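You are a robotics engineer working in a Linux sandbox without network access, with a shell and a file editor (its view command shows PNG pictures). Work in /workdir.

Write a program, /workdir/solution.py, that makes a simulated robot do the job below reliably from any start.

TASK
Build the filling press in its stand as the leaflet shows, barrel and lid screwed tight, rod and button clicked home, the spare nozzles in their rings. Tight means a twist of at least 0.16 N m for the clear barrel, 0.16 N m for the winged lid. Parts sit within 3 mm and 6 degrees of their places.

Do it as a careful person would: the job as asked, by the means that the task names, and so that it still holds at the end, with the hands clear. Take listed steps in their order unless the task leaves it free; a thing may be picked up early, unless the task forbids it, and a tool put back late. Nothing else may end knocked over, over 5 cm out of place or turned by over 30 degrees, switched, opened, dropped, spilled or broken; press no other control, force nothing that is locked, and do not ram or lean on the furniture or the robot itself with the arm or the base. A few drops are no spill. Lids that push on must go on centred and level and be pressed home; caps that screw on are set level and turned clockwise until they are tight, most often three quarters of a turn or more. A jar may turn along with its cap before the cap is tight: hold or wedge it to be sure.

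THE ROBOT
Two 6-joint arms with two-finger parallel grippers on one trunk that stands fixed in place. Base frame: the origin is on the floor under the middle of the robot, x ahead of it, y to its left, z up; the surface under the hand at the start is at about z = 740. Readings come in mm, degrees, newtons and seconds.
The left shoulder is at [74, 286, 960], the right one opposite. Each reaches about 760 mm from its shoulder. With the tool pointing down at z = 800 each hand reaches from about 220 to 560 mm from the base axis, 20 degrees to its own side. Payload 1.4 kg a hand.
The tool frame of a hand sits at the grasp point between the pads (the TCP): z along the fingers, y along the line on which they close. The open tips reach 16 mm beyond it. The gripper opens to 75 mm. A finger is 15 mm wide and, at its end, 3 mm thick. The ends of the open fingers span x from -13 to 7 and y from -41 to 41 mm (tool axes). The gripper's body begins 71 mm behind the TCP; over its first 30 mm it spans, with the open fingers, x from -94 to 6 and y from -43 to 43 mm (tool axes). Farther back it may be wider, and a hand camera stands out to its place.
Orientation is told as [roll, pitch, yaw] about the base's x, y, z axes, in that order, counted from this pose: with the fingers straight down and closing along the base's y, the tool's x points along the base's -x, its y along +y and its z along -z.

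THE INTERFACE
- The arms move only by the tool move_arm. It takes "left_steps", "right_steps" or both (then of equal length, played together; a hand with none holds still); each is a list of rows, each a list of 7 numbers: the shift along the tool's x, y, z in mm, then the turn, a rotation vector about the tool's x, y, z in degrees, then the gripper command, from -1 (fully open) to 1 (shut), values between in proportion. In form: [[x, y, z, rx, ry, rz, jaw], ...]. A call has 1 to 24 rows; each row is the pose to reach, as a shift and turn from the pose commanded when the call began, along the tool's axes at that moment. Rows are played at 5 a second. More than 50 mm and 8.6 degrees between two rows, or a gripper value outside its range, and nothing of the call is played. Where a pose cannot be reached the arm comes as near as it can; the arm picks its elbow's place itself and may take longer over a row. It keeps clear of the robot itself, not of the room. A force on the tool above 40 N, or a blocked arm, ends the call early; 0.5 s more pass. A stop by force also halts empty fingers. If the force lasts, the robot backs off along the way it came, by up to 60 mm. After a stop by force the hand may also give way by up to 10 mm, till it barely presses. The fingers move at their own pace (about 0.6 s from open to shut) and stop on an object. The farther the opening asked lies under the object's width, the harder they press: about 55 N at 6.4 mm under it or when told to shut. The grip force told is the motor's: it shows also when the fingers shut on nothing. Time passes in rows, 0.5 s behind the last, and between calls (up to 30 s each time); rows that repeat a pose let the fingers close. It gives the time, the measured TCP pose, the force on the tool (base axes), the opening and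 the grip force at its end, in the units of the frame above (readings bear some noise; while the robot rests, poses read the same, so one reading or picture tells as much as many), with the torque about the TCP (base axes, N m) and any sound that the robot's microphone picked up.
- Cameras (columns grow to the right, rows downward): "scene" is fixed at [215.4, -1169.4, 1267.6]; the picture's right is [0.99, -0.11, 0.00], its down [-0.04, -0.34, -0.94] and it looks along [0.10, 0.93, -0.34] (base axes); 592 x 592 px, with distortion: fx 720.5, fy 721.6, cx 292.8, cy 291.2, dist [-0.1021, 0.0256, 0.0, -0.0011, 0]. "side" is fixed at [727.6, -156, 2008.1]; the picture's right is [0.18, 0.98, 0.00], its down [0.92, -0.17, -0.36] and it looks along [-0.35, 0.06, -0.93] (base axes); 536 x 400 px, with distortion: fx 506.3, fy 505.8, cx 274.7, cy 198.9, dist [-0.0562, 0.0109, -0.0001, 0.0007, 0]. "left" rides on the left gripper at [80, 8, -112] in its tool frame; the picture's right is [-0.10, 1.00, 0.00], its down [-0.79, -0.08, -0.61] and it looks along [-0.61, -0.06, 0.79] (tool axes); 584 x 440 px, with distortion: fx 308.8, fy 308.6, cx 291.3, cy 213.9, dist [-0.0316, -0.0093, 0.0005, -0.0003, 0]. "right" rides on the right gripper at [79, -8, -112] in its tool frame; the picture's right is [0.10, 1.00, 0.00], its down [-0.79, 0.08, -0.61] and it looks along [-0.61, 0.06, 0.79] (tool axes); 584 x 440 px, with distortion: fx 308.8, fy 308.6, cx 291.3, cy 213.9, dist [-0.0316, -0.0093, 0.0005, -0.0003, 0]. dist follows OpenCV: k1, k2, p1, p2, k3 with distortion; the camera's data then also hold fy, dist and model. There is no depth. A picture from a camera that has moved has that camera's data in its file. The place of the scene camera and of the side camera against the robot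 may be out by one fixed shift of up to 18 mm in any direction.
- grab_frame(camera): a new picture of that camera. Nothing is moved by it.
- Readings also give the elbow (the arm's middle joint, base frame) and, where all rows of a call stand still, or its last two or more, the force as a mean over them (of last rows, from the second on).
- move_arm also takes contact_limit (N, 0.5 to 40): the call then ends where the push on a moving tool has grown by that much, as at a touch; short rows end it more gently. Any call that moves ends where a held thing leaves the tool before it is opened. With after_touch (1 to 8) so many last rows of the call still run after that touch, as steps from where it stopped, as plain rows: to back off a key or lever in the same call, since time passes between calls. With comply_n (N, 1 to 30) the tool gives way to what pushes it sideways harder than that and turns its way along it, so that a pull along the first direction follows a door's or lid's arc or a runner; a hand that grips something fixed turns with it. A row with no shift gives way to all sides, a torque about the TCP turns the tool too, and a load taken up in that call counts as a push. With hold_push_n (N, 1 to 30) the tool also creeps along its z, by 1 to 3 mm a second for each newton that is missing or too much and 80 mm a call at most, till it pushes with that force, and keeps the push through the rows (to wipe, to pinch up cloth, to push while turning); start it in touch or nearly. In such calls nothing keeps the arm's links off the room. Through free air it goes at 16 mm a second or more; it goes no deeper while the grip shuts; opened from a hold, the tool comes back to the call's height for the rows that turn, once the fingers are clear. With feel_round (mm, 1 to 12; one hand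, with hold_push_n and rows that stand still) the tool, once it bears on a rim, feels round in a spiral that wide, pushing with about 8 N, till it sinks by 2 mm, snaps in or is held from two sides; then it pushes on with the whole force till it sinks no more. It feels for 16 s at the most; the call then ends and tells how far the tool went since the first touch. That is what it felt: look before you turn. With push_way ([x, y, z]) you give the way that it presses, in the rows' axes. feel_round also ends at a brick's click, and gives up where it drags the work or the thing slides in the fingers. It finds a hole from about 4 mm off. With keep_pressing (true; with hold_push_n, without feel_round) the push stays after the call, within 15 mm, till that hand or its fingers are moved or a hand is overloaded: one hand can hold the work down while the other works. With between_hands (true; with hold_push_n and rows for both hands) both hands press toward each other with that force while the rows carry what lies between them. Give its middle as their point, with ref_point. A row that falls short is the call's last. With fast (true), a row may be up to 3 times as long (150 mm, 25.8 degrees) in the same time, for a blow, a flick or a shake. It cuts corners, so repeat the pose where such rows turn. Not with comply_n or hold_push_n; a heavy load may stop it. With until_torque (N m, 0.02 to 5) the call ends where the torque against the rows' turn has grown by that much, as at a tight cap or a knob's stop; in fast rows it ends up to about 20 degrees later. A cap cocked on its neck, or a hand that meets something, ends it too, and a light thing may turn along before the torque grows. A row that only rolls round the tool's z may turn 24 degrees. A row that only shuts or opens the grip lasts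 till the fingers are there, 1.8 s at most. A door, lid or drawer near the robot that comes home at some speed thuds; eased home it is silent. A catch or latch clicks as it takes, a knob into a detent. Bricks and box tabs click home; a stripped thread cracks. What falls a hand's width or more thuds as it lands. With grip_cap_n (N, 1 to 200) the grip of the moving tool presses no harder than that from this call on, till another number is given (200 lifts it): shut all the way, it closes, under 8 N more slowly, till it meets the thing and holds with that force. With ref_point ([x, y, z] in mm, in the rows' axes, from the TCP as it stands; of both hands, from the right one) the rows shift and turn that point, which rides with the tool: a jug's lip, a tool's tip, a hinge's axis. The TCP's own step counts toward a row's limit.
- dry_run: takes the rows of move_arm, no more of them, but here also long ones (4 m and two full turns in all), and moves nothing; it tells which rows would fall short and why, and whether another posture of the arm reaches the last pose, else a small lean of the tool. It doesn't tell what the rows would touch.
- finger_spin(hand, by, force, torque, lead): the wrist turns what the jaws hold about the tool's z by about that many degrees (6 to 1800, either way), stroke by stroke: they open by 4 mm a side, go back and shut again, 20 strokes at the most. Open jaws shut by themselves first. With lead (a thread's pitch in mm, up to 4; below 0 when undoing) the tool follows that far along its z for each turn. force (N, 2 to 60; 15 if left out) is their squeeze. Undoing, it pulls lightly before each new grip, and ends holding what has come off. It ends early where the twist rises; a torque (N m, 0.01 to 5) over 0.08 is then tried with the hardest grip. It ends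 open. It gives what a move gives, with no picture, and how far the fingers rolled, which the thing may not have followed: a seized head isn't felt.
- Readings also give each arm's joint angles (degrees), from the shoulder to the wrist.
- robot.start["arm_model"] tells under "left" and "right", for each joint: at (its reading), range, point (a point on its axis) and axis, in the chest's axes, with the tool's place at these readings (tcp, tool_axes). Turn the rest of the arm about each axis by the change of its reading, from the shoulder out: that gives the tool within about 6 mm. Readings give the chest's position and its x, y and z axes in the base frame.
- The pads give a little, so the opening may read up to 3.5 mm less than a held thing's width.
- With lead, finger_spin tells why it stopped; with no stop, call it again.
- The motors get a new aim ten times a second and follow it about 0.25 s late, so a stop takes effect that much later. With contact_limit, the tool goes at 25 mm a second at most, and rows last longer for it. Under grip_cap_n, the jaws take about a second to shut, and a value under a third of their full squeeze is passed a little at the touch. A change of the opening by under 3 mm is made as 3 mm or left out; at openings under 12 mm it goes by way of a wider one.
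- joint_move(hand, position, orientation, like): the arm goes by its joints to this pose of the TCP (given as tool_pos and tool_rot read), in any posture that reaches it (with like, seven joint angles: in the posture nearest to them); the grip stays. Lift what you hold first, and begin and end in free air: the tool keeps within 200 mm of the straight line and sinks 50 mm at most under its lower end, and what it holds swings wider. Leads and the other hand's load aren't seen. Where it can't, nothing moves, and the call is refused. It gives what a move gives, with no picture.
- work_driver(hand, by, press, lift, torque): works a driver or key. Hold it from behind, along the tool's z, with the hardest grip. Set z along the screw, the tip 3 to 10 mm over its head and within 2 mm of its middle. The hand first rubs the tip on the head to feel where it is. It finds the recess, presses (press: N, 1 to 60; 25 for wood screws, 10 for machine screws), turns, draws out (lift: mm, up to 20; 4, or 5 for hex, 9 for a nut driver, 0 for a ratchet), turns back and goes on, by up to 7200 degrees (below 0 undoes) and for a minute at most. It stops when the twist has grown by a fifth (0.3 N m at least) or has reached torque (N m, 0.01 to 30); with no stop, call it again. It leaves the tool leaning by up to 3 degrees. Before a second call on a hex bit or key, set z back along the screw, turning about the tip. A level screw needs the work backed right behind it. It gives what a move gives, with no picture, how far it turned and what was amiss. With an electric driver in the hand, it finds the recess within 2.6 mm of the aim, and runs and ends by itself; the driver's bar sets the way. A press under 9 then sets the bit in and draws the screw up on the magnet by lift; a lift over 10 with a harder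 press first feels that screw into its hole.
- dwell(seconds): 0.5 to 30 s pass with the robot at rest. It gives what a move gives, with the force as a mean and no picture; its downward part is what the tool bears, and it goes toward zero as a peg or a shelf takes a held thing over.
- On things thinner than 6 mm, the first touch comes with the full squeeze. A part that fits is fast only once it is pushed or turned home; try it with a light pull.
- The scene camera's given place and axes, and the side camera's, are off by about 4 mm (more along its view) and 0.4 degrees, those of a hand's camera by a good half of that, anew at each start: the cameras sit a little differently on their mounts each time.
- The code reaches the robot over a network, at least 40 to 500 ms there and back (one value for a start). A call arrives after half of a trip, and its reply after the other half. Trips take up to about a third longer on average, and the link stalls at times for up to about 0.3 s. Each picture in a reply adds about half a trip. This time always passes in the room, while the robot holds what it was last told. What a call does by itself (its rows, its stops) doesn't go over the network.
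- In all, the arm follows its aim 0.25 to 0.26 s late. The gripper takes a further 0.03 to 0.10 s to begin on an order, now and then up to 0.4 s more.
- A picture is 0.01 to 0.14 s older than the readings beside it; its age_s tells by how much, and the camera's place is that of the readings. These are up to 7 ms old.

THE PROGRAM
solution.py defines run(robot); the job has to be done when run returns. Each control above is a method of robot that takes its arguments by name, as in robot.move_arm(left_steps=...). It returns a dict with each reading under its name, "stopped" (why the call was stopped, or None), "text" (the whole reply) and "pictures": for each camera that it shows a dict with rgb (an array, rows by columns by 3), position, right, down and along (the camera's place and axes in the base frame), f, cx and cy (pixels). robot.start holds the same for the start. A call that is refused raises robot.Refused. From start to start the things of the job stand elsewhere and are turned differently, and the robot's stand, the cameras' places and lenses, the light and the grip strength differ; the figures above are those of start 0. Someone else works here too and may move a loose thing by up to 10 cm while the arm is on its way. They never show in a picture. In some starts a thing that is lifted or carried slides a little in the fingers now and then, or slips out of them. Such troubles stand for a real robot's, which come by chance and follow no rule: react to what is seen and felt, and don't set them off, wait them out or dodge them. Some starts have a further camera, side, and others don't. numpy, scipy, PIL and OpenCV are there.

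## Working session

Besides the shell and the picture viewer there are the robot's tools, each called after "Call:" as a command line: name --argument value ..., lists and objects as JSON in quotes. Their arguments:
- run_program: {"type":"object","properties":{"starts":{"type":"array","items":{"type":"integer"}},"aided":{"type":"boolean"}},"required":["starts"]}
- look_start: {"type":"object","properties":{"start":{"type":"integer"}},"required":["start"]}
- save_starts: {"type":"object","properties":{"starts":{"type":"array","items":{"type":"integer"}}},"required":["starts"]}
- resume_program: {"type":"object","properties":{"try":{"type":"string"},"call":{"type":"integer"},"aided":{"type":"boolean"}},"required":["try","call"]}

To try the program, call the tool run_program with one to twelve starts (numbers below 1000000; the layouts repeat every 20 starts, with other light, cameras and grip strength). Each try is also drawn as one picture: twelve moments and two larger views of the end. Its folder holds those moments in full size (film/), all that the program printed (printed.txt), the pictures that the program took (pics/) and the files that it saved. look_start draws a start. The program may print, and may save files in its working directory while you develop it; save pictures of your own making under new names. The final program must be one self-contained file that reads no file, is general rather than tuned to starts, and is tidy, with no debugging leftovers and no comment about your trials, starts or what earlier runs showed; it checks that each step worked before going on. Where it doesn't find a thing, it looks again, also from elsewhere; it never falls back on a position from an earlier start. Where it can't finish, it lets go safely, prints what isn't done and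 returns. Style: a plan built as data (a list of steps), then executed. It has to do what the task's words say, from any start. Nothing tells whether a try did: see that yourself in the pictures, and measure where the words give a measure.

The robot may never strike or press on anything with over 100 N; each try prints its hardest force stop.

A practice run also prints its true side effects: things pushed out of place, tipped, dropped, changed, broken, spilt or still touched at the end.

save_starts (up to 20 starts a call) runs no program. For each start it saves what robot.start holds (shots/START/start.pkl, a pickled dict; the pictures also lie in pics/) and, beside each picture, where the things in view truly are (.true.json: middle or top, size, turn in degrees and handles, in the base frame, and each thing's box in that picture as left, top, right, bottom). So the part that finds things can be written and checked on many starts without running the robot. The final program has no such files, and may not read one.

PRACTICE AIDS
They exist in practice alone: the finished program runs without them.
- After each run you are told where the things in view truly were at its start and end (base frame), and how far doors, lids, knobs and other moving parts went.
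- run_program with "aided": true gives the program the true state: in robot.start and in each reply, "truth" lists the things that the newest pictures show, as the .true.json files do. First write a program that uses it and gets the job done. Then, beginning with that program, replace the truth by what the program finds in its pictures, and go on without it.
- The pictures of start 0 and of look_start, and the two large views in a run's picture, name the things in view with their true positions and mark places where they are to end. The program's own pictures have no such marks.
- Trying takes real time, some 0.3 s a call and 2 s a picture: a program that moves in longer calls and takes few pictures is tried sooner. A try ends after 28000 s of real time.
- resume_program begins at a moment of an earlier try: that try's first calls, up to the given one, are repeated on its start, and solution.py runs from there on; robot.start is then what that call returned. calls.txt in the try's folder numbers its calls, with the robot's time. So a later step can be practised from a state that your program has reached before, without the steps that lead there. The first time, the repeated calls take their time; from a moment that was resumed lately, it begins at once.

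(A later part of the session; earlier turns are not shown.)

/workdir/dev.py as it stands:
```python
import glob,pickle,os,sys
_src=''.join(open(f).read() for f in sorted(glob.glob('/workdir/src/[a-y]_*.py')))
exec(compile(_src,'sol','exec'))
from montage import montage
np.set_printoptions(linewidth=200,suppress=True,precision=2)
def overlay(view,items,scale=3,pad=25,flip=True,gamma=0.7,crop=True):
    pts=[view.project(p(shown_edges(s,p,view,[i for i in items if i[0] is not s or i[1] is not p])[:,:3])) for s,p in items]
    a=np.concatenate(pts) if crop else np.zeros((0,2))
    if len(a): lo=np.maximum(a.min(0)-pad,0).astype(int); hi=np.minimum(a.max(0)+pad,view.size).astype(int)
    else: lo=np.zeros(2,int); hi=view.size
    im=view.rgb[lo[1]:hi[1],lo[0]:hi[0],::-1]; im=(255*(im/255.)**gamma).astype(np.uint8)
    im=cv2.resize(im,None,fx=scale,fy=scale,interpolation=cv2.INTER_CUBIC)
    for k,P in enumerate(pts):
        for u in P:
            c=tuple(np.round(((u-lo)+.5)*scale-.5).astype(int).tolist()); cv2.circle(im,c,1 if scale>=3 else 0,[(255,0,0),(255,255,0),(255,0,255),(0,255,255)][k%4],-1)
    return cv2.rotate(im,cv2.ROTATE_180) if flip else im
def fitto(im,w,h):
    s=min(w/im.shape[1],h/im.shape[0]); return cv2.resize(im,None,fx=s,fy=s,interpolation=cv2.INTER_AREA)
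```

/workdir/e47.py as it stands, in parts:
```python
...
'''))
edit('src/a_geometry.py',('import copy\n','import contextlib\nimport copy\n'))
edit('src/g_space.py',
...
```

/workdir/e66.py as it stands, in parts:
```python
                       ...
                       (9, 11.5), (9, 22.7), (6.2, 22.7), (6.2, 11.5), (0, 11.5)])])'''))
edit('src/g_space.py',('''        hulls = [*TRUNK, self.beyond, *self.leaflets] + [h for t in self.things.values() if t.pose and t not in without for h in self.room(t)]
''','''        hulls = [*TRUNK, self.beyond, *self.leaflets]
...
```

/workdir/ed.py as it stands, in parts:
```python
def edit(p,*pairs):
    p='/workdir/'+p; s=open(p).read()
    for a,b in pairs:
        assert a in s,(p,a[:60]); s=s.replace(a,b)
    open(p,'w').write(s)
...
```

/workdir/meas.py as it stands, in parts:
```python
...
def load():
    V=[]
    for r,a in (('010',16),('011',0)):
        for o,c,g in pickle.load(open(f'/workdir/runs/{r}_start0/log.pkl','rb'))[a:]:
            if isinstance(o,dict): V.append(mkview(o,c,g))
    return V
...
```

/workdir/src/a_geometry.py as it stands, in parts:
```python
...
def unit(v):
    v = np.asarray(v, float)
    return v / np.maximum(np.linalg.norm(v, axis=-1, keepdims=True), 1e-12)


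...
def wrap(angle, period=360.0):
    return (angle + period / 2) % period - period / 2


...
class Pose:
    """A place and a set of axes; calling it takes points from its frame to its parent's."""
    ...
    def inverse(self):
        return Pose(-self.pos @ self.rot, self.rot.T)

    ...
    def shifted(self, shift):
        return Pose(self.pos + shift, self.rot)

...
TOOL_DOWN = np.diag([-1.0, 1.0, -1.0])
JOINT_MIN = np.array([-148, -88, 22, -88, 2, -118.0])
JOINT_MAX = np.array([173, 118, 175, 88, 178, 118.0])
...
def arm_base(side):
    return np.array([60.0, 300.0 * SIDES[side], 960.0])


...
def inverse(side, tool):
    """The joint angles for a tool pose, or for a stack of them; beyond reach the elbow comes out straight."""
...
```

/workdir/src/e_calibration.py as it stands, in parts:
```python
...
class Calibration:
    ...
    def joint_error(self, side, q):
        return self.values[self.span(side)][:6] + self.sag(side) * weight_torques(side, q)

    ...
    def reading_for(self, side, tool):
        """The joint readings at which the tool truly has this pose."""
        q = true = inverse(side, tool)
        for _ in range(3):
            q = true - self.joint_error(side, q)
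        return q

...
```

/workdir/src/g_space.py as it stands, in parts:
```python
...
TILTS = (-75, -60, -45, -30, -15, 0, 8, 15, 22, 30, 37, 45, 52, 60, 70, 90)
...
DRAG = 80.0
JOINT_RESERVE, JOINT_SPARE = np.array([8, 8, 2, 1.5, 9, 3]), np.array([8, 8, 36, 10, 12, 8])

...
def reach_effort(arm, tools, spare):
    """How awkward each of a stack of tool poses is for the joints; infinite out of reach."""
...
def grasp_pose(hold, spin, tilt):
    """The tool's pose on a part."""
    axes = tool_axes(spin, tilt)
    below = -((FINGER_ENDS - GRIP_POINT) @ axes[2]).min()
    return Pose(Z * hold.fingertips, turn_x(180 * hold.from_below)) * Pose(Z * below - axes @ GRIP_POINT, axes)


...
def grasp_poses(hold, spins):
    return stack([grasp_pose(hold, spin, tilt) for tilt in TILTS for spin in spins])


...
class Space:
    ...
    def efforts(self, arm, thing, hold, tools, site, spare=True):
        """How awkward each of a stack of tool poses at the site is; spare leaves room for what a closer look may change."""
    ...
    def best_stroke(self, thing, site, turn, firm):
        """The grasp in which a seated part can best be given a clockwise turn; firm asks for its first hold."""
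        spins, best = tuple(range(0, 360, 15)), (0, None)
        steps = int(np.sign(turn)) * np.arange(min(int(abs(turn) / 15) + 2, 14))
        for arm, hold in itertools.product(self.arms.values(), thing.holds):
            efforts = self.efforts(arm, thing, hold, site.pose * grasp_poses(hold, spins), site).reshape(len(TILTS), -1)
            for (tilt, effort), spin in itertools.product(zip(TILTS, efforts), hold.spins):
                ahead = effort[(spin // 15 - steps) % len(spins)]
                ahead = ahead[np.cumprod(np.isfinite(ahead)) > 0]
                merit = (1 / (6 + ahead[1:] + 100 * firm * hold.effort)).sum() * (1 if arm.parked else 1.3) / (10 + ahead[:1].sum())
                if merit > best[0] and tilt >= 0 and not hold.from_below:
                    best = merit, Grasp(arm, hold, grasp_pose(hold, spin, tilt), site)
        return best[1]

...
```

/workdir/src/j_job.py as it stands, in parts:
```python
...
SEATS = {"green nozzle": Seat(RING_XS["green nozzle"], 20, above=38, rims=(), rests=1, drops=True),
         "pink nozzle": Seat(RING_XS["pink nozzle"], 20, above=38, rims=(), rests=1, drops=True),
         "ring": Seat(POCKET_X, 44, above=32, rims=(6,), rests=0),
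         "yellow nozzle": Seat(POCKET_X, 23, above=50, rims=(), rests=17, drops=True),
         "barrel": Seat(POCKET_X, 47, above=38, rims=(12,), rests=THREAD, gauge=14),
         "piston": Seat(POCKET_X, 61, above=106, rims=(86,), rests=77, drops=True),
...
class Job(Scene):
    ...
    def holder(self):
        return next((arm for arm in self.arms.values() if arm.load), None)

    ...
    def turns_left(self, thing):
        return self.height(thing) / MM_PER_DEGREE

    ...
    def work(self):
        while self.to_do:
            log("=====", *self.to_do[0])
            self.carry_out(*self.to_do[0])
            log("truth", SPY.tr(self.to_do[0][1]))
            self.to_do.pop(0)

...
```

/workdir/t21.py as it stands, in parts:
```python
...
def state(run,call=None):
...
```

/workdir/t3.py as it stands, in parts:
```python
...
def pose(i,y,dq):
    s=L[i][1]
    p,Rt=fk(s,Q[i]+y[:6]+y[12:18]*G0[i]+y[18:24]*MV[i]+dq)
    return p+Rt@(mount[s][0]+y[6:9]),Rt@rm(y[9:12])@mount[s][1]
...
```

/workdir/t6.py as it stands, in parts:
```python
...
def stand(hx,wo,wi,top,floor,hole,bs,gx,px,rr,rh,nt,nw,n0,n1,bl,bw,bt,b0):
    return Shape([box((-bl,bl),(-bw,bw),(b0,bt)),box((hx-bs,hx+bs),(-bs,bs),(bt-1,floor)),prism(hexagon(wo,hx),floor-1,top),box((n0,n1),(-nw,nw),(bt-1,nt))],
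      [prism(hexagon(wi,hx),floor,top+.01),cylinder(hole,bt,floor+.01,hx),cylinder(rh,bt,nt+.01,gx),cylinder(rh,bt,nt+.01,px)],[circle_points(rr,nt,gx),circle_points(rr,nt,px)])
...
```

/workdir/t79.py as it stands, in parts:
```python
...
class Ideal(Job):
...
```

```bash
cd /workdir && for d in runs/06[0-9]_start* runs/072_start124; do [ -f $d/log.txt ] && { echo -n "$d "; awk '/===== screw_tight lid/{f=1} /===== click_home button/{f=0} f && /turned/{l=$0} END{print l}' $d/log.txt | sed 's/  */ /g' | sed -E 's/\[[^]]*\]//g' ; }; done; ls runs/071_start99; cat runs/071_start99/printed.txt | head
```

```text
runs/060_start60 662 turned 9 left -13 
runs/060_start61 898 turned 34 left -13 
runs/060_start63 882 turned 56 left -15 
runs/060_start66 1223 turned 82 left -13 
runs/060_start69 1034 turned 6 left -16 
runs/060_start71 
runs/061_start62 
runs/061_start67 
runs/061_start70 1062 turned 87 left -11 
runs/061_start72 1694 turned 26 left -16 
runs/061_start74 
runs/061_start78 
runs/062_start49 
runs/062_start50 1129 turned 10 left -15 
runs/062_start51 
runs/062_start52 
runs/062_start54 
runs/062_start56 
runs/062_start57 1098 turned 32 left -15 
runs/063_start54 
runs/064_start54 801 turned 28 left -13 
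runs/064_start58 866 turned 72 left -12 
runs/064_start59 
runs/064_start65 
runs/064_start68 565 turned 164 left -14 
runs/064_start73 
runs/064_start76 916 turned 178 left -13 
runs/065_start75 1134 turned 21 left -12 
runs/065_start77 930 turned 34 left -13 
runs/065_start79 867 turned 93 left -13 
runs/065_start80 662 turned 10 left -15 
runs/065_start81 583 turned 70 left -15 
runs/065_start82 
runs/065_start83 641 turned 52 left -14 
runs/066_start102 
runs/066_start122 
runs/066_start142 
runs/066_start162 
runs/066_start182 
runs/066_start82 
runs/072_start124 858 turned 95 left -11  (, , -95.0, 0) (, , -95.0, 0)
calls.txt
film
film.png
pics
printed.txt
solution.py
The filling press is built.
```

```bash
cd /workdir && cat t21.py x_resume.py x_job.py; cat t79.py
```

```text
from surv import *
import dev
def state(run,call=None):
    d='runs/'+run
    if call is None: call=max(int(os.path.basename(f)[2:-4]) for f in glob.glob(d+'/st*.pkl'))
    V,start,T=pickle.load(open(sorted(glob.glob(d+'/s[0-9]*.pkl'),key=lambda f:int(os.path.basename(f)[1:-4]))[0],'rb'))
    class R: pass
    r=R(); r.start=start; dev.log=lambda *a,**k:None
    j=Job(r); S=pickle.load(open(f'{d}/st{call}.pkl','rb')); P=lambda p:p and Pose(*p)
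    j.calibration.values=S['values']
    for n,p in S['poses'].items(): j.things[n].pose=P(p)
    j.seated.update({j.things[n]:P(p) for n,p in S['seated'].items()})
    j.things['barrel'].top_known=S['top']
    for s,(aim,op,load) in S['arms'].items():
        a=j.arms[s]; a.aim=a.q=aim; a.opening=a.width=op
        if load: t=j.things[load[0]]; a.load=Load(t,t.holds[load[1]] if isinstance(load[1],int) else Hold(*load[1]),P(load[2]),P(load[2])); a.width=a.load.hold.width
    j.space.leaflets=[Hull(c) for c in S['leaflets']]; j.space.known_table=Hull(S['table']); j.space.note_table()
    return j
def why(j,name):
    t=j.things[name]; site=Site(t.pose); print(name,t.pose(t.shape.centre),round(angle_between(t.pose.axis,Z)))
    for arm in j.arms.values():
      for hold in t.holds:
        spins=hold.spins if abs(site.pose.axis[2])>0.9 else (0,180)
        tools=site.pose*grasp_poses(hold,spins)
        for spare in (True,False):
            r=np.maximum(reach_effort(arm,tools,spare),reach_effort(arm,tools.shifted(Z*50),spare)); ok=np.isfinite(r)
            if ok.any():
                for play in (20,10):
                    gap=clearance(Pose(tools.pos[ok],tools.rot[ok]),hand_balls(hold.width+play),j.space.obstacles(arm,(t,)),True)
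                    k=np.nonzero(ok)[0][gap.argmax()]
                    print(' ',arm.side,hold.fingertips,'spare',spare,'play',play,'reach',ok.sum(),'best gap %.1f'%gap.max(),'tilt',TILTS[k//len(spins)],'spin',spins[k%len(spins)])
if __name__=='__main__':
    j=state(sys.argv[1])
    for n in sys.argv[2:]: why(j,n.replace('_',' '))
import glob,os
def restore(robot,run,call,rebuild=False):
    """Job as it was in runs/<run> after that call"""
    d='/workdir/runs/'+run; V,start,T=pickle.load(open(sorted(glob.glob(d+'/s[0-9]*.pkl'),key=lambda f:int(os.path.basename(f)[1:-4]))[0] if not os.path.exists(d+'/origin') else open(d+'/origin').read(),'rb'))
    open('origin','w').write(open(d+'/origin').read() if os.path.exists(d+'/origin') else sorted(glob.glob(d+'/s[0-9]*.pkl'),key=lambda f:int(os.path.basename(f)[1:-4]))[0])
    V=[View(dict(pic,rgb=cv2.imdecode(png,1)),side,q,Pose(*cam),[(s,Pose(*p)) for s,p in zip([PALM,FINGERS[-1],FINGERS[1]],bl)]) for side,q,cam,bl,pic,png in V]
    spy=Spy(robot); now=spy.start; spy.start=start; j=Job(spy); spy.calls=call; spy.truth.update(T)
    for a in j.arms.values():
        if f'{a.side}_tool_pos' in now: a.note(now)
    P=lambda p:p and Pose(*p)
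    if rebuild:
        lf,ta=j.look_from,Arm.take_aim; j.look_from=lambda places:V; Arm.take_aim=lambda s:None; j.survey(); del j.look_from; Arm.take_aim=ta
        for a in j.arms.values(): a.aim=a.q
        return j
    S=pickle.load(open(f'{d}/st{call}.pkl','rb')); j.calibration.values=S['values']; j.overview=V; j.brightness=table_brightness(TABLE_MIDDLE,120,V); j.calibration.update(V); spy.truth.update(S['truth'])
    for n,p in S['poses'].items(): j.things[n].pose=P(p)
    j.seated.update({j.things[n]:P(p) for n,p in S['seated'].items()})
    j.brought.update({j.things[n]:P(p) for n,p in S['brought'].items()}); j.to_do=S['to_do']; j.things['barrel'].top_known=S['top']
    for s,(aim,op,load) in S['arms'].items():
        a=j.arms[s]; a.aim,a.opening=aim,op
        if f'{s}_tool_pos' not in now: a.note(spy.dwell(seconds=0.5))
        if load: t=j.things[load[0]]; a.load=Load(t,t.holds[load[1]] if isinstance(load[1],int) else Hold(*load[1]),P(load[2]),P(load[2]))
    j.space.leaflets=[Hull(c) for c in S['leaflets']]; j.space.known_table=Hull(S['table']); j.space.note_table()
    return j
def go_on(j,n=99):
    try:
        j.to_do=j.to_do[:n]; j.work(); j.stand_clear(); print('done',SPY.calls)
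    except BaseException as e: log(traceback.format_exc()); print('FAILED',repr(e),SPY.calls)
import resource, pickle, time, traceback
np.set_printoptions(linewidth=200,suppress=True,precision=2)
NAMES={'press stand':'stand','drying block':'block','nozzle ring':'ring','clear barrel':'barrel','plunger rod':'rod','winged lid':'lid','thumb button':'button','piston':'piston','green nozzle':'green nozzle','pink nozzle':'pink nozzle','yellow nozzle':'yellow nozzle'}
def tpose(t):
    P=Pose([*t['centre'][:2],t['foot_top_z'][0]],turn_z(t['yaw']))
    if t['name']=='press stand': P=P*Pose([10,0,0])
    if t['tilt']>45:
        h={'clear barrel':100}.get(t['name'],38)
        P=Pose(t['centre'],turn_z(t['yaw'])@turn_y(t['tilt']))*Pose([0,0,-h/2])
    return P
LIMIT=1600
class Spy:
    def __init__(self,robot):
        global SPY; SPY=self
        self.robot=robot; self.start=robot.start; self.Refused=robot.Refused; self.truth={}; self.calls=0; self.see(robot.start)
    def see(self,r):
        for t in r.get('truth',[]) or []: self.truth[NAMES.get(t['name'],t['name'])]=t
    def __getattr__(self,n):
        f=getattr(self.robot,n)
        def g(**k):
            if self.calls>LIMIT: raise SystemExit('too many calls')
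            r=f(**k); self.calls+=1
            if n=='grab_frame': self.see(r)
            else:
                for l in r.get('text','').split('\n'):
                    if l and not l.startswith(('stops so far','left_','right_','time_s','chest','left joints','right joints')): log('   >>',l[:200])
            return r
        return g
    def tr(self,n):
        t=self.truth.get(n); return t and (t['centre'],t['foot_top_z'],t['yaw'],t['tilt'])
TR=[]
LOG=open('log.txt','w')
def packv(view): return (view.side,view.q,(view.camera.pos,view.camera.rot),[(p.pos,p.rot) for s,p in view.blockers[:3]],dict(f=view.focal[0],fy=view.focal[1],cx=view.middle[0],cy=view.middle[1],dist=view.lens),cv2.imencode('.png',view.rgb)[1])
def log(*a,view=None,items=(),survey=None):
    print(SPY.calls,*a,file=LOG,flush=True)
    snapshot()
    if a[0]=='TROUBLE':
        TR.append(str(a[1])[:30])
        if TR.count(TR[-1])>=(2 if 'nowhere' in str(a[1]) else 4): raise SystemExit('same trouble again')
    if survey is not None: pickle.dump(([packv(v) for v in survey],SPY.start if a[0]=='survey' else None,dict(SPY.truth)),open(f's{SPY.calls}.pkl','wb'))
    if view is not None:
        pickle.dump((a[:2],view.side,view.q,(view.camera.pos,view.camera.rot),[(p.pos,p.rot) for s,p in view.blockers[:3]],dict(f=view.focal[0],fy=view.focal[1],cx=view.middle[0],cy=view.middle[1],dist=view.lens),
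            cv2.imencode('.png',view.rgb)[1],[([k for k,v in globals().items() if v is s][0],p.pos,p.rot) for g,gp in items for s,p in ([(m,gp*mp) for m,mp in g.members] if isinstance(g,Group) else [(g,gp)])],dict(SPY.truth)),open(f'v{SPY.calls}_{a[0].split()[-1]}_{a[1] if isinstance(a[1],str) else ""}.pkl'.replace(' ','-'),'wb'))
def report(arm, seat, tag=''):
    part = arm.loaded_tool() * arm.load.pose
    d = seat.inverse * part
    w = arm.exerted(part.pos,-Z*3)
    log(f'   {tag} at', d.pos.round(1), 'lean', rotation_vector(turn_onto(Z, d.axis))[:2].round(1), 'yaw %.1f' % wrap(d.yaw, arm.load.thing.period or 15), 'F', w[:3].round(1))
JOB=None
_init=Job.__init__
def _i(self,robot):
    global JOB; _init(self,robot); JOB=self
Job.__init__=_i
def pp(p): return p and (p.pos,p.rot)
def snapshot():
    j=JOB
    if j is None or j.space.known_table is None: return
    pickle.dump(dict(values=j.calibration.values,mounts={s:pp(m) for s,m in j.calibration.mounts.items()},poses={n:pp(t.pose) for n,t in j.things.items()},seated={t.name:pp(p) for t,p in j.seated.items()},brought={t.name:pp(p) for t,p in j.brought.items()},to_do=list(j.to_do),top=j.things['barrel'].top_known,
        arms={s:(a.aim,a.opening,a.load and (a.load.thing.name,tuple(vars(a.load.hold).values()),pp(a.load.pose))) for s,a in j.arms.items()},leaflets=[h.corners for h in j.space.leaflets],table=j.space.known_table.corners[j.space.known_table.hull.vertices],truth=SPY.truth),open(f'st{SPY.calls}.pkl','wb'))
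_run=run
def run(robot):
    t0=time.time()
    try: _run(Spy(robot))
    except BaseException as e: log(traceback.format_exc()); print('CRASH',repr(e))
    print('calls',SPY.calls,'real',round(time.time()-t0),'cpu',round(time.process_time()),'MB',resource.getrusage(0).ru_maxrss//1000)
"""the planner on synthetic layouts, with an ideal arm and ideal sight"""
from t21 import *
import time,traceback
L=pickle.load(open('lays.pkl','rb')); NOTES=[]
def note(*a,**k):
    if a[0] in('take','drag','  let down','TROUBLE','====='): NOTES.append(a)
dev.log=note; dev.report=lambda *a,**k:None
class SPY_:
    def tr(s,n): return None
dev.SPY=SPY_()
def play(self,aims,pace=35,**o):
    self.q=self.aim=np.array(aims[-1]); self.width=self.opening if not self.load else self.load.hold.width-1
    if joint_margins(self.q).min()<-0.5 or self.q[2]<14: raise Trouble('out of reach %s'%self.q.round())
Arm.play=play; Arm.take_aim=lambda s:None; Arm.look=lambda s:None
def move_to(s,tool,pace=12): s.play([s.reading_for(tool)])
Arm.move_to=move_to; Arm.grip=lambda s,f:setattr(s,'opening',0.0); Arm.holding=property(lambda s:s.load is not None)
Arm.loaded_tool=lambda s:s.tool
Arm.may_descend=lambda s,tool,rise,op:clearance(stack([tool]),hand_balls(op),TRUNK,floor=0)[0]>8
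class Ideal(Job):
    def measure(s,thing,view,least,without=None,turn=6): return thing.pose
    def measure_load(s,arm,view): pass
    def measure_stand(s,view,without=None,may_lean=False): return s.stand.pose
    def check(s,t,a): pass
    def press_moved(s,*a,**k): return None
    def locate(s,t,p): t.note_found(settled(t,t.pose))
    def lower(s,arm,seat,place,tool):
        arm.move_to(tool.shifted(Z*seat.above)); arm.move_to(tool.shifted(Z*seat.rests))
        return 0 if seat.trial and s.wrong else seat.rests
    def turn(s,arm,start,first,last,push):
        t=arm.load.thing
        if t in s.seated: s.seated[t]=s.seated[t].moved([0,0,(first-last)*MM_PER_DEGREE,0,0,first-last])
        arm.move_to(s.thread_poses(arm,start,[last])[0])
        return 0.9 if t in s.seated and s.turns_left(t)<-15 else 0.1
    def turn_over(s,t): super().turn_over(t); s.wrong=False
    def push(s,arm,*f): arm.heard='snap'
    def drag(s,t):
        c=s.space.best_drag(t)
        if not c: raise Trouble(f'the {t.name} lies where no hand can get at it')
        note('drag',t.name); s.travel(c[0],c[1].shifted(Z*35)); t.pose=t.pose.shifted(c[2])
def foot(t): return t.pose(t.shape.corners)*[1,1,0]+Z*700
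def gap(a,b): return min(column(a.pose(a.shape.corners)).distance(foot(b)).min(),column(b.pose(b.shape.corners)).distance(foot(a)).min())
def layout(seed):
    rng=np.random.default_rng(seed); o=L[rng.integers(20)]; j=state(o['run'],o['call']); j.__class__=Ideal; j.wrong=rng.random()<.3; j.things['barrel'].top_known=False
    for s,a in j.arms.items(): a.q=a.aim=PARKED[s]
    off=o['off'].copy(); T=j.things
    for t in T.values(): t.pose=None
    def draw(n,jit):
        src=L[rng.integers(20)]; p=Pose(*src['poses'][n]); return p(T[n].shape.centre)[:2]-src['off']+rng.normal(0,jit,2),p
    for n in ['stand','block','barrel','lid','ring','button','piston','green nozzle','pink nozzle','yellow nozzle']:
        t=T[n]
        for _ in range(3000):
            xy,p=draw(n,20 if n in('stand','block') else 35)
            lo,hi={'stand':((260,-275),(530,50)),'block':((230,-35),(335,135))}.get(n,((190,-320),(605,280)))
            if (xy<lo).any() or (xy>hi).any(): continue
            yaw={'stand':rng.choice([-90,90])+rng.uniform(-18,18),'block':-90+rng.uniform(-14,14)}.get(n,rng.uniform(0,360))
            lean=69 if 'nozzle' in n and rng.random()<.035 else t.leans[0]
            t.pose=resting(t.shape,yaw,lean,np.r_[xy+off,0])
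            if min(h.distance(t.pose(t.shape.corners)).min() for h in j.space.leaflets)>18 and all(gap(t,u)>(4 if n=='barrel' or lean==69 else 18) for u in T.values() if u.pose and u is not t): break
    T['rod'].pose=T['block'].pose*Pose(ROD_HOLE)
    j.space.known_table=None; j.space.note_table()
    return j
def simulate(seed):
    j=layout(seed); dev.log=note; NOTES.clear(); t0=time.time(); start={n:(t.pose(t.shape.centre)[:2].round().tolist(),round(angle_between(t.pose.axis,Z))) for n,t in j.things.items()}
    import io,contextlib as c
    try:
        with c.redirect_stdout(io.StringIO()): j.work(); j.stand_clear()
        res='ok'
    except Trouble as e: res='FAIL '+str(e)
    except Exception as e: res='CRASH '+traceback.format_exc()
    odd=[f'{n[0].strip()} {n[1] if n[0]!="  let down" else ""}' for n in NOTES if n[0] in('drag','  let down','TROUBLE')]
    name=j.to_do[0][1] if j.to_do else None
    print(seed,res,'takes',sum(n[0]=='take' for n in NOTES),list(dict.fromkeys(odd)),(start[name],'stand',start['stand'][0]) if name else '',round(time.time()-t0),flush=True)
    return j
if __name__=='__main__':
    for seed in range(int(sys.argv[1]),int(sys.argv[2])): simulate(seed)
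```

```bash
cd /workdir && awk '/===== screw_tight lid/{f=1} /===== click_home button/{f=0} f' runs/072_start124/log.txt | grep -E "stroke|turned|TROUBLE|take" | sed 's/  */ /g' | cut -c1-170
cat > t85.py <<'E'
from t21 import *
j=state(sys.argv[1],int(sys.argv[2])); t=j.things['lid']
if j.holder: j.holder.load=None
t.pose=j.stand.pose*j.seated[t]
print(t.pose.pos,t.pose.yaw,j.stand.pose.yaw,j.turns_left(t))
site=replace(j.site(t,SEATS['lid'],0,40),pose=Pose(t.pose.pos))
spins=tuple(range(0,360,5))
for arm in j.arms.values():
  for hold in (t.holds[0],t.holds[-1]):
    for spare in (True,False):
      e=j.space.efforts(arm,t,hold,site.pose*grasp_poses(hold,spins),site,spare).reshape(len(TILTS),-1)
      q=inverse(arm.side,site.pose*grasp_poses(hold,spins)).reshape(len(TILTS),-1,6)
      for k,tilt in enumerate(TILTS):
        ok=np.isfinite(e[k])
        if ok.any(): print(arm.side,hold.fingertips,spare,tilt,' '.join(f'{int(wrap(s))}:{x:.0f}/{qq[2]:.0f}' for s,x,qq in sorted(zip(np.array(spins)[ok],e[k][ok],q[k][ok]),key=lambda a:wrap(a[0]))[::2]), '|', [int(wrap(s)) for s in (min(wrap(np.array(spins)[ok])),max(wrap(np.array(spins)[ok])))])
E
python3 t85.py 072_start144 919
```

```text
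682 take lid left tilt 52 16.5 False [501.05 -75.28 740. ] to goal
721 turned 30 left 690 [0.19] ([667.0, 38.0, 765.0], [740.0, 790.0], -95.0, 0) ([567.0, 146.0, 954.0], [942.0, 966.0], -100.0, 0)
724 stroke left 70 3.5
737 turned 95 left 587 [0.27 0.51 0.45 0.45] ([667.0, 38.0, 765.0], [740.0, 790.0], -95.0, 0) ([670.0, 78.0, 894.0], [882.0, 905.0], -129.0, 0)
740 stroke left 60 3.5
749 turned 55 left 531 [0.21 0.29] ([667.0, 38.0, 765.0], [740.0, 790.0], -95.0, 0) ([670.0, 78.0, 893.0], [881.0, 904.0], 135.0, 0)
752 stroke left 60 16.5
763 turned 90 left 441 [0.27 0.27] ([667.0, 38.0, 765.0], [740.0, 790.0], -95.0, 0) ([670.0, 78.0, 892.0], [881.0, 904.0], 81.0, 0)
766 stroke left 60 3.5
777 turned 95 left 353 [0.15 0.27 0.26] ([667.0, 38.0, 765.0], [740.0, 790.0], -95.0, 0) ([670.0, 78.0, 892.0], [880.0, 903.0], -2.0, 0)
780 stroke left 60 16.5
793 turned 90 left 263 [0.2 0.28] ([667.0, 38.0, 765.0], [740.0, 790.0], -95.0, 0) ([670.0, 78.0, 891.0], [879.0, 902.0], -96.0, 0)
796 stroke left 60 3.5
811 turned 95 left 173 [0.26 0.21 0.32] ([667.0, 38.0, 765.0], [740.0, 790.0], -95.0, 0) ([670.0, 78.0, 890.0], [879.0, 902.0], 180.0, 0)
814 stroke left 60 16.5
824 turned 95 left 79 [0.16 0.24 0.28] ([667.0, 38.0, 765.0], [740.0, 790.0], -95.0, 0) ([670.0, 78.0, 889.0], [878.0, 901.0], 86.0, 0)
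827 stroke left 60 3.5
858 turned 95 left -11 [0.33 0.2 0.27 0.17 0.24 0.17 0.11 0.2 0.13 0.21 0.29 0.32 0.34 0.39 0.49 0.44 0.5 0.61 0.6 0.66] ([667.0, 38.0, 765.0], [740.0, 790.0], -95.0, 0) 
[651.95  85.4  876.02] -83.55959873532436 -94.12887160174137 2.751880893509906
left 3.5 True 45 -45:10/44 -35:6/51 -25:5/54 -15:5/54 -5:6/51 5:10/44 | [-45, 5]
left 3.5 True 52 -60:10/45 -50:6/57 -40:5/65 -30:5/69 -20:5/70 -10:5/69 0:5/65 10:6/58 20:10/45 | [-60, 20]
left 3.5 True 60 -70:13/43 -60:7/61 -50:6/72 -40:6/78 -30:6/82 -20:6/83 -10:6/82 0:6/78 10:6/72 20:7/61 30:13/43 | [-70, 30]
left 3.5 True 70 -75:12/50 -65:9/69 -55:9/80 -45:9/87 -35:8/92 -25:8/94 -15:8/94 -5:8/92 5:9/87 15:9/80 25:9/69 35:12/50 | [-75, 35]
left 3.5 True 90 -80:21/63 -70:15/76 -60:15/87 -50:14/95 -40:14/101 -30:14/104 -20:14/105 -10:14/104 0:14/101 10:14/95 20:15/87 30:15/77 40:20/63 | [-80, 40]
left 3.5 False 45 -45:4/44 -35:4/51 -25:3/54 -15:3/54 -5:4/51 5:4/44 | [-45, 5]
left 3.5 False 52 -60:6/45 -50:5/57 -40:5/65 -30:5/69 -20:5/70 -10:5/69 0:5/65 10:5/58 20:6/45 | [-60, 20]
left 3.5 False 60 -70:8/43 -60:7/61 -50:6/72 -40:6/78 -30:6/82 -20:6/83 -10:6/82 0:6/78 10:6/72 20:7/61 30:8/43 | [-70, 30]
left 3.5 False 70 -75:10/50 -65:9/69 -55:9/80 -45:9/87 -35:8/92 -25:8/94 -15:8/94 -5:8/92 5:9/87 15:9/80 25:9/69 35:10/50 | [-75, 35]
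left 3.5 False 90 -80:16/63 -70:15/76 -60:15/87 -50:14/95 -40:14/101 -30:14/104 -20:14/105 -10:14/104 0:14/101 10:14/95 20:15/87 30:15/77 40:16/63 | [-80, 40]
left 16.5 True 45 -40:14/45 -30:10/50 -20:10/52 -10:10/50 0:14/45 | [-40, 0]
left 16.5 True 52 -60:19/42 -50:10/55 -40:9/63 -30:9/67 -20:9/68 -10:9/67 0:9/63 10:10/55 20:18/42 | [-60, 20]
left 16.5 True 60 -70:21/40 -60:11/60 -50:10/70 -40:10/77 -30:10/80 -20:10/82 -10:10/80 0:10/77 10:10/70 20:11/60 30:20/41 | [-70, 30]
left 16.5 True 70 -75:16/48 -65:13/68 -55:13/79 -45:13/86 -35:12/91 -25:12/93 -15:12/93 -5:12/91 5:13/86 15:13/79 25:13/68 35:16/49 | [-75, 35]
left 16.5 True 90 -80:25/63 -70:19/77 -60:19/87 -50:18/95 -40:18/101 -30:18/104 -20:18/105 -10:18/104 0:18/101 10:18/95 20:19/87 30:19/77 40:24/63 | [-80, 40]
left 16.5 False 45 -40:8/45 -30:8/50 -20:8/52 -10:8/50 0:8/45 | [-40, 0]
left 16.5 False 52 -60:11/42 -50:9/55 -40:9/63 -30:9/67 -20:9/68 -10:9/67 0:9/63 10:9/55 20:11/42 | [-60, 20]
left 16.5 False 60 -70:13/40 -60:11/60 -50:10/70 -40:10/77 -30:10/80 -20:10/82 -10:10/80 0:10/77 10:10/70 20:11/60 30:13/41 | [-70, 30]
left 16.5 False 70 -75:14/48 -65:13/68 -55:13/79 -45:13/86 -35:12/91 -25:12/93 -15:12/93 -5:12/91 5:13/86 15:13/79 25:13/68 35:14/49 | [-75, 35]
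left 16.5 False 90 -80:20/63 -70:19/77 -60:19/87 -50:18/95 -40:18/101 -30:18/104 -20:18/105 -10:18/104 0:18/101 10:18/95 20:19/87 30:19/77 40:20/63 | [-80, 40]
right 3.5 True 60 20:16/37 30:11/42 40:12/41 | [20, 45]
right 3.5 True 70 0:14/39 10:9/53 20:8/60 30:8/63 40:8/62 50:9/58 60:10/49 | [0, 65]
right 3.5 True 90 -15:20/32 -5:15/54 5:14/66 15:14/73 25:14/77 35:14/78 45:14/76 55:14/71 65:16/62 | [-15, 65]
right 3.5 False 60 20:8/37 30:7/42 40:7/41 | [20, 45]
right 3.5 False 70 0:9/39 10:9/53 20:8/60 30:8/63 40:8/62 50:8/58 60:9/49 | [0, 65]
right 3.5 False 90 -15:16/32 -5:14/54 5:14/66 15:14/73 25:14/77 35:14/78 45:14/76 55:14/71 65:16/62 | [-15, 65]
right 16.5 True 60 30:18/39 40:20/38 | [30, 40]
right 16.5 True 70 0:20/38 10:14/52 20:12/59 30:12/62 40:12/61 50:13/57 60:15/48 | [0, 65]
right 16.5 True 90 -15:24/33 -5:19/54 5:18/66 15:18/73 25:18/77 35:18/78 45:18/76 55:18/71 65:20/62 | [-15, 65]
right 16.5 False 60 30:11/39 40:12/38 | [30, 40]
right 16.5 False 70 0:14/38 10:13/52 20:12/59 30:12/62 40:12/61 50:12/57 60:13/48 | [0, 65]
right 16.5 False 90 -15:20/33 -5:18/54 5:18/66 15:18/73 25:18/77 35:18/78 45:18/76 55:18/71 65:20/62 | [-15, 65]
```

```bash
cd /workdir && cat ed.py && grep -n "JOINT_MIN" src/*.py && cat > e67.py <<'E'
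from ed import *
edit('src/a_geometry.py', "JOINT_MIN = np.array([-148, -88, 22, -88, 2, -118.0])", "JOINT_MIN = np.array([-148, -88, 26, -88, 2, -118.0])  # with a straighter elbow, friction reads as a great force")
edit('src/g_space.py', "np.array([8, 8, 36, 10, 12, 8])", "np.array([8, 8, 32, 10, 12, 8])")
edit('src/g_space.py', """            efforts = self.efforts(arm, thing, hold, site.pose * grasp_poses(hold, spins), site).reshape(len(TILTS), -1)
            for (tilt, effort), spin in itertools.product(zip(TILTS, efforts), hold.spins):
""", """            tools = site.pose * grasp_poses(hold, spins)
            efforts = self.efforts(arm, thing, hold, tools, site).reshape(len(TILTS), -1)
            farther = tools.shifted(unit((site.pose.pos - arm_base(arm.side)) * [1, 1, 0]) * 10 + Z * site.rise)
            chances = np.where(np.isfinite(reach_effort(arm, farther, False)), 1, 0.25).reshape(efforts.shape)
            for (tilt, effort, chance), spin in itertools.product(zip(TILTS, efforts, chances), hold.spins):
""")
edit('src/g_space.py', """                merit = (1 / (6 + ahead[1:] + 100 * firm * hold.effort)).sum() * (1 if arm.parked else 1.3) / (10 + ahead[:1].sum())
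""", """                merit = (1 / (6 + ahead[1:] + 100 * firm * hold.effort)).sum() / (10 + ahead[:1].sum())
                merit *= chance[spin // 15] * (1 if arm.parked else 1.3)
""")
E
python3 e67.py; cat dev.py | head -20
```

```text
def edit(p,*pairs):
    p='/workdir/'+p; s=open(p).read()
    for a,b in pairs:
        assert a in s,(p,a[:60]); s=s.replace(a,b)
    open(p,'w').write(s)
def between(p,a,b,new):
    p='/workdir/'+p; s=open(p).read(); i=s.index(a); j=s.index(b,i) if b else len(s); open(p,'w').write(s[:i]+new+s[j:])
src/a_geometry.py:121:JOINT_MIN = np.array([-148, -88, 22, -88, 2, -118.0])
src/a_geometry.py:192:    return np.minimum(q - JOINT_MIN, JOINT_MAX - q)
src/g_space.py:81:        return [q, *np.clip(options, JOINT_MIN + 3, JOINT_MAX - 3)]
import glob,pickle,os,sys
_src=''.join(open(f).read() for f in sorted(glob.glob('/workdir/src/[a-y]_*.py')))
exec(compile(_src,'sol','exec'))
from montage import montage
np.set_printoptions(linewidth=200,suppress=True,precision=2)
def overlay(view,items,scale=3,pad=25,flip=True,gamma=0.7,crop=True):
    pts=[view.project(p(shown_edges(s,p,view,[i for i in items if i[0] is not s or i[1] is not p])[:,:3])) for s,p in items]
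    a=np.concatenate(pts) if crop else np.zeros((0,2))
    if len(a): lo=np.maximum(a.min(0)-pad,0).astype(int); hi=np.minimum(a.max(0)+pad,view.size).astype(int)
    else: lo=np.zeros(2,int); hi=view.size
    im=view.rgb[lo[1]:hi[1],lo[0]:hi[0],::-1]; im=(255*(im/255.)**gamma).astype(np.uint8)
    im=cv2.resize(im,None,fx=scale,fy=scale,interpolation=cv2.INTER_CUBIC)
    for k,P in enumerate(pts):
        for u in P:
            c=tuple(np.round(((u-lo)+.5)*scale-.5).astype(int).tolist()); cv2.circle(im,c,1 if scale>=3 else 0,[(255,0,0),(255,255,0),(255,0,255),(0,255,255)][k%4],-1)
    return cv2.rotate(im,cv2.ROTATE_180) if flip else im
def fitto(im,w,h):
    s=min(w/im.shape[1],h/im.shape[0]); return cv2.resize(im,None,fx=s,fy=s,interpolation=cv2.INTER_AREA)Traceback (most recent call last):
  File "/workdir/e67.py", line 2, in <module>
    edit('src/a_geometry.py', "JOINT_MIN = np.array([-148, -88, 22, -88, 2, -118.0])", "JOINT_MIN = np.array([-148, -88, 26, -88, 2, -118.0])  # with a straighter elbow, friction reads as a great force")
    ~~~~^^^^^^^^^^^^^^^^^^^^^^^^^^^^^^^^^^^^^^^^^^^^^^^^^^^^^^^^^^^^^^^^^^^^^^^^^^^^^^^^^^^^^^^^^^^^^^^^^^^^^^^^^^^^^^^^^^^^^^^^^^^^^^^^^^^^^^^^^^^^^^^^^^^^^^^^^^^^^^^^^^^^^^^^^^^^^^^^^^^^^^^^^^^^^^^^^^^
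  File "/workdir/ed.py", line 3, in edit
    for a,b in pairs:
        ^^^
ValueError: too many values to unpack (expected 2)
```

```bash
cd /workdir && python3 - <<'E'
s=open('e67.py').read()
s=s.replace("from ed import *","from ed import edit as _e\ndef edit(p,a,b): _e(p,(a,b))")
open('e67.py','w').write(s)
E
python3 e67.py && cat > t86.py <<'E'
"""strokes chosen by the planner from a logged state"""
from t79 import *
def show(*a,**k):
    if a[0] in('take','  stroke','TROUBLE','====='): print(*a)
    if a[0]=='  turned': print(*a[:4], 'elbow',round(j.holder.q[2]))
for spec in sys.argv[1:]:
    run,call=spec.split(':'); j=state(run,int(call)); j.__class__=Ideal; j.wrong=False; dev.log=show
    S=pickle.load(open(f'runs/{run}/st{call}.pkl','rb')); j.to_do=S['to_do'][:1]; j.robot.grab_frame=lambda **k:None; j.robot.Refused=KeyError
    Ideal.stand_follows=lambda *a:False
    j.work()
E
python3 t86.py 072_start144:919 072_start144:748 072_start144:262
```

```text
===== screw_tight lid
  turned 0 left 3 elbow 46
  stroke left 60 3.5
  turned 15 left -12 elbow 50
  stroke right 70 3.5
  turned 6 left -18 elbow 60
===== screw_tight lid
take lid left tilt 52 16.5 False [400.16 349.33 740.  ] to goal
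  turned 25 left 695 elbow 46
  stroke left 70 3.5
  turned 110 left 585 elbow 45
  stroke left 70 16.5
  turned 105 left 480 elbow 43
  stroke left 60 3.5
  turned 80 left 400 elbow 50
  stroke left 60 16.5
  turned 90 left 310 elbow 48
  stroke left 60 3.5
  turned 90 left 220 elbow 51
  stroke left 60 16.5
  turned 90 left 130 elbow 48
  stroke left 60 3.5
  turned 90 left 40 elbow 51
  stroke left 60 3.5
  turned 45 left -5 elbow 51
  stroke right 70 3.5
  turned 12 left -17 elbow 63
===== screw_tight barrel
take barrel right tilt -75 70 False [ 587.77 -177.16  760.55] ('relay', array([441.93,  27.23, 760.55]), np.False_)
take barrel left tilt 52 70 False [441.93  27.23 760.55] to goal
  turned 40 left 680 elbow 47
  stroke left 52 70
  turned 75 left 605 elbow 47
  stroke left 52 70
  turned 75 left 530 elbow 47
  stroke left 52 70
  turned 75 left 455 elbow 48
  stroke left 52 70
  turned 75 left 380 elbow 48
  stroke left 52 70
  turned 75 left 305 elbow 48
  stroke left 52 70
  turned 75 left 230 elbow 48
  stroke left 52 70
  turned 75 left 155 elbow 48
  stroke left 52 70
  turned 75 left 80 elbow 48
  stroke left 52 70
  turned 75 left 5 elbow 48
  stroke left 52 70
  turned 24 left -19 elbow 71
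```

```bash
cd /workdir && cat > t87.py <<'E'
from t21 import *
j=state('072_start144',919); t=j.things['lid']; j.holder.load=None
t.pose=j.stand.pose*j.seated[t]
for side,tilt,heads in (('right',70,(55,60,66.4)),('left',60,(-55,-65,-70,-75)),('left',70,(-55,-65,-70,-75,-80))):
  arm=j.arms[side]
  print(side,'joint error',arm.calibration.joint_error(side,np.array([0,35,70,50,90,0.])))
  for h in heads:
    tool=Pose(t.pose.pos)*grasp_pose(t.holds[0],h,tilt)
    print(h,tilt,arm.reading_for(tool).round(),arm.reading_for(tool.shifted(Z*40)).round(),(inverse(side,tool.shifted(Z*40))-arm.calibration.joint_error(side,np.array([0,35,70,50,90,0.]))).round())
E
python3 t87.py; sed -n 1,80p src/e_calibration.py
```

```text
right joint error [ 0.58  0.29 -0.56  3.66 -0.36 -3.03]
55 70 [27. 63. 55. -9. 65. -7.] [27. 61. 50. -2. 65. -7.] [27. 61. 50. -2. 65. -7.]
60 70 [ 26.  66.  49.  -5.  59. -10.] [ 26.  63.  44.   2.  59. -10.] [ 26.  64.  44.   2.  59. -10.]
66.4 70 [ 24.  70.  39.   2.  52. -14.] [ 24.  70.  32.  11.  52. -14.] [ 24.  70.  32.  11.  52. -14.]
left joint error [-0.42  0.05  0.46  4.06  0.02 -0.61]
-55 60 [ 12.  51.  67.   6.  54. -25.] [ 12.  49.  61.  13.  54. -25.] [ 12.  49.  61.  13.  54. -25.]
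-65 60 [ 11.  58.  53.  19.  45. -35.] [ 11.  57.  46.  28.  45. -35.] [ 11.  57.  46.  28.  45. -35.]
-70 60 [ 10.  63.  43.  29.  41. -41.] [ 10.  64.  31.  40.  41. -41.] [ 10.  64.  31.  40.  41. -41.]
-75 60 [  9.  74.  19.  47.  38. -48.] [  9.  73.  13.  54.  38. -48.] [  9.  73.  13.  54.  38. -48.]
left joint error [-0.42  0.05  0.46  4.06  0.02 -0.61]
-55 70 [ 11.  49.  79. -16.  49. -18.] [ 11.  46.  76. -10.  49. -18.] [ 11.  46.  76.  -9.  49. -18.]
-65 70 [  9.  54.  68.  -4.  38. -27.] [  9.  51.  64.   3.  38. -27.] [  9.  51.  64.   3.  38. -27.]
-70 70 [  8.  58.  60.   5.  34. -32.] [  8.  55.  56.  12.  34. -32.] [  8.  55.  56.  12.  34. -32.]
-75 70 [  8.  63.  49.  17.  29. -39.] [  8.  61.  43.  25.  29. -39.] [  8.  61.  43.  25.  29. -39.]
-80 70 [  7.  72.  29.  36.  26. -48.] [  7.  76.  13.  48.  26. -48.] [  7.  76.  13.  48.  26. -48.]
# ---------------------------------------------------------------- where the arms truly are

def features(view):
    """Rays (as slopes) and descriptors of the distinct points that the gripper does not cover."""
    sift = cv2.SIFT_create(1200, contrastThreshold=0.02, enable_precise_upscale=True)
    points, codes = sift.detectAndCompute(cv2.cvtColor(view.rgb, cv2.COLOR_RGB2GRAY), view.uncovered())
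    if len(points) < 10:
        return np.zeros((0, 2)), np.zeros((0, 128))
    return view.straightened([p.pt for p in points]), np.sqrt(codes / codes.sum(1, keepdims=True))


def matching_features(first, second, first_features, second_features):
    """Pairs of feature numbers that show the same point in both views."""
    (slopes1, codes1), (slopes2, codes2) = first_features, second_features
    if min(len(codes1), len(codes2)) == 0:
        return []
    apart = np.sqrt(np.maximum(2 - 2 * codes1 @ codes2.T, 0))
    nearest = apart.argmin(1)
    clear = apart.min(1) < 0.75 * np.partition(apart, 1, axis=1)[:, 1]
    a = np.nonzero(clear & (apart.argmin(0)[nearest] == np.arange(len(nearest))))[0]
    b = nearest[a]
    rays1, rays2 = (unit(np.c_[s, np.ones(len(s))]) @ v.camera.rot.T for s, v in ((slopes1[a], first), (slopes2[b], second)))
    plausible = abs((unit(np.cross(rays1, first.camera.pos - second.camera.pos)) * rays2).sum(1)) < 0.25
    a, b = a[plausible], b[plausible]
    if len(a) < 12:
        return []
    agree = cv2.findEssentialMat(slopes1[a], slopes2[b], np.eye(3), cv2.USAC_MAGSAC, 0.999, 1 / first.focal[0])[1]
    if agree is None or agree.sum() < 12:
        return []
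    return list(zip(a[agree.ravel() > 0], b[agree.ravel() > 0]))


def feature_tracks(views):
    """Points seen in three views or more: for each sighting the view's number, the point's and the ray's slopes."""
    found = [features(view) for view in views]
    owner = np.concatenate([np.full(len(f[0]), i) for i, f in enumerate(found)])
    starts = np.searchsorted(owner, np.arange(len(views)))
    links = np.array([(starts[i] + a, starts[j] + b) for i, j in itertools.combinations(range(len(views)), 2)
                      for a, b in matching_features(views[i], views[j], found[i], found[j])], int).reshape(-1, 2)
    track = connected_components(coo_matrix((np.ones(len(links)), links.T), (len(owner),) * 2), directed=False)[1]
    sizes = np.bincount(track)
    different = np.bincount(np.unique(np.c_[track, owner], axis=0)[:, 0])
    kept = ((sizes >= 3) & (sizes == different))[track]
    return owner[kept], np.unique(track[kept], return_inverse=True)[1], np.concatenate([f[0] for f in found])[kept]


def summed(values, index, count):
    total = np.zeros((count, *values.shape[1:]))
    np.add.at(total, index, values)
    return total


@dataclass
class Landmark:
    """A thing at rest on the table, and how it was seen: view, pose in the camera's frame, information."""
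    pose: Pose
    sightings: list


class Calibration:
    """For each arm: six joint offsets, the sag of four joints per N m, the camera's shift and turn on its mount."""
    USUAL = np.r_[np.zeros(6), 0.045, 0.04, 0.45, 0.85, np.zeros(6)]
    LEEWAY = np.r_[1, 1, 1, 3, 3, 3, 0.03, 0.06, 0.2, 0.4, 2.5, 2.5, 2.5, 0.25, 0.25, 0.25]
    JITTER = 0.08
    ON_TABLE = np.array([50, 50, 0.4, 0.2, 0.2, 20])

    def __init__(self, start):
        self.mounts, self.landmarks = {}, []
        for side in SIDES:
            picture = start["pictures"][side]
            axes = Rotation.from_matrix(np.array([picture["right"], picture["down"], picture["along"]]).T).as_matrix()
            self.mounts[side] = read_pose(start, side).inverse * Pose(picture["position"], axes)
        self.values = self.prior = np.tile(self.USUAL, 2)
        self.information = np.diag(np.tile(self.LEEWAY, 2) ** -2)

    def span(self, side):
        first = list(SIDES).index(side) * len(self.USUAL)
        return slice(first, first + len(self.USUAL))

    def sag(self, side):
```

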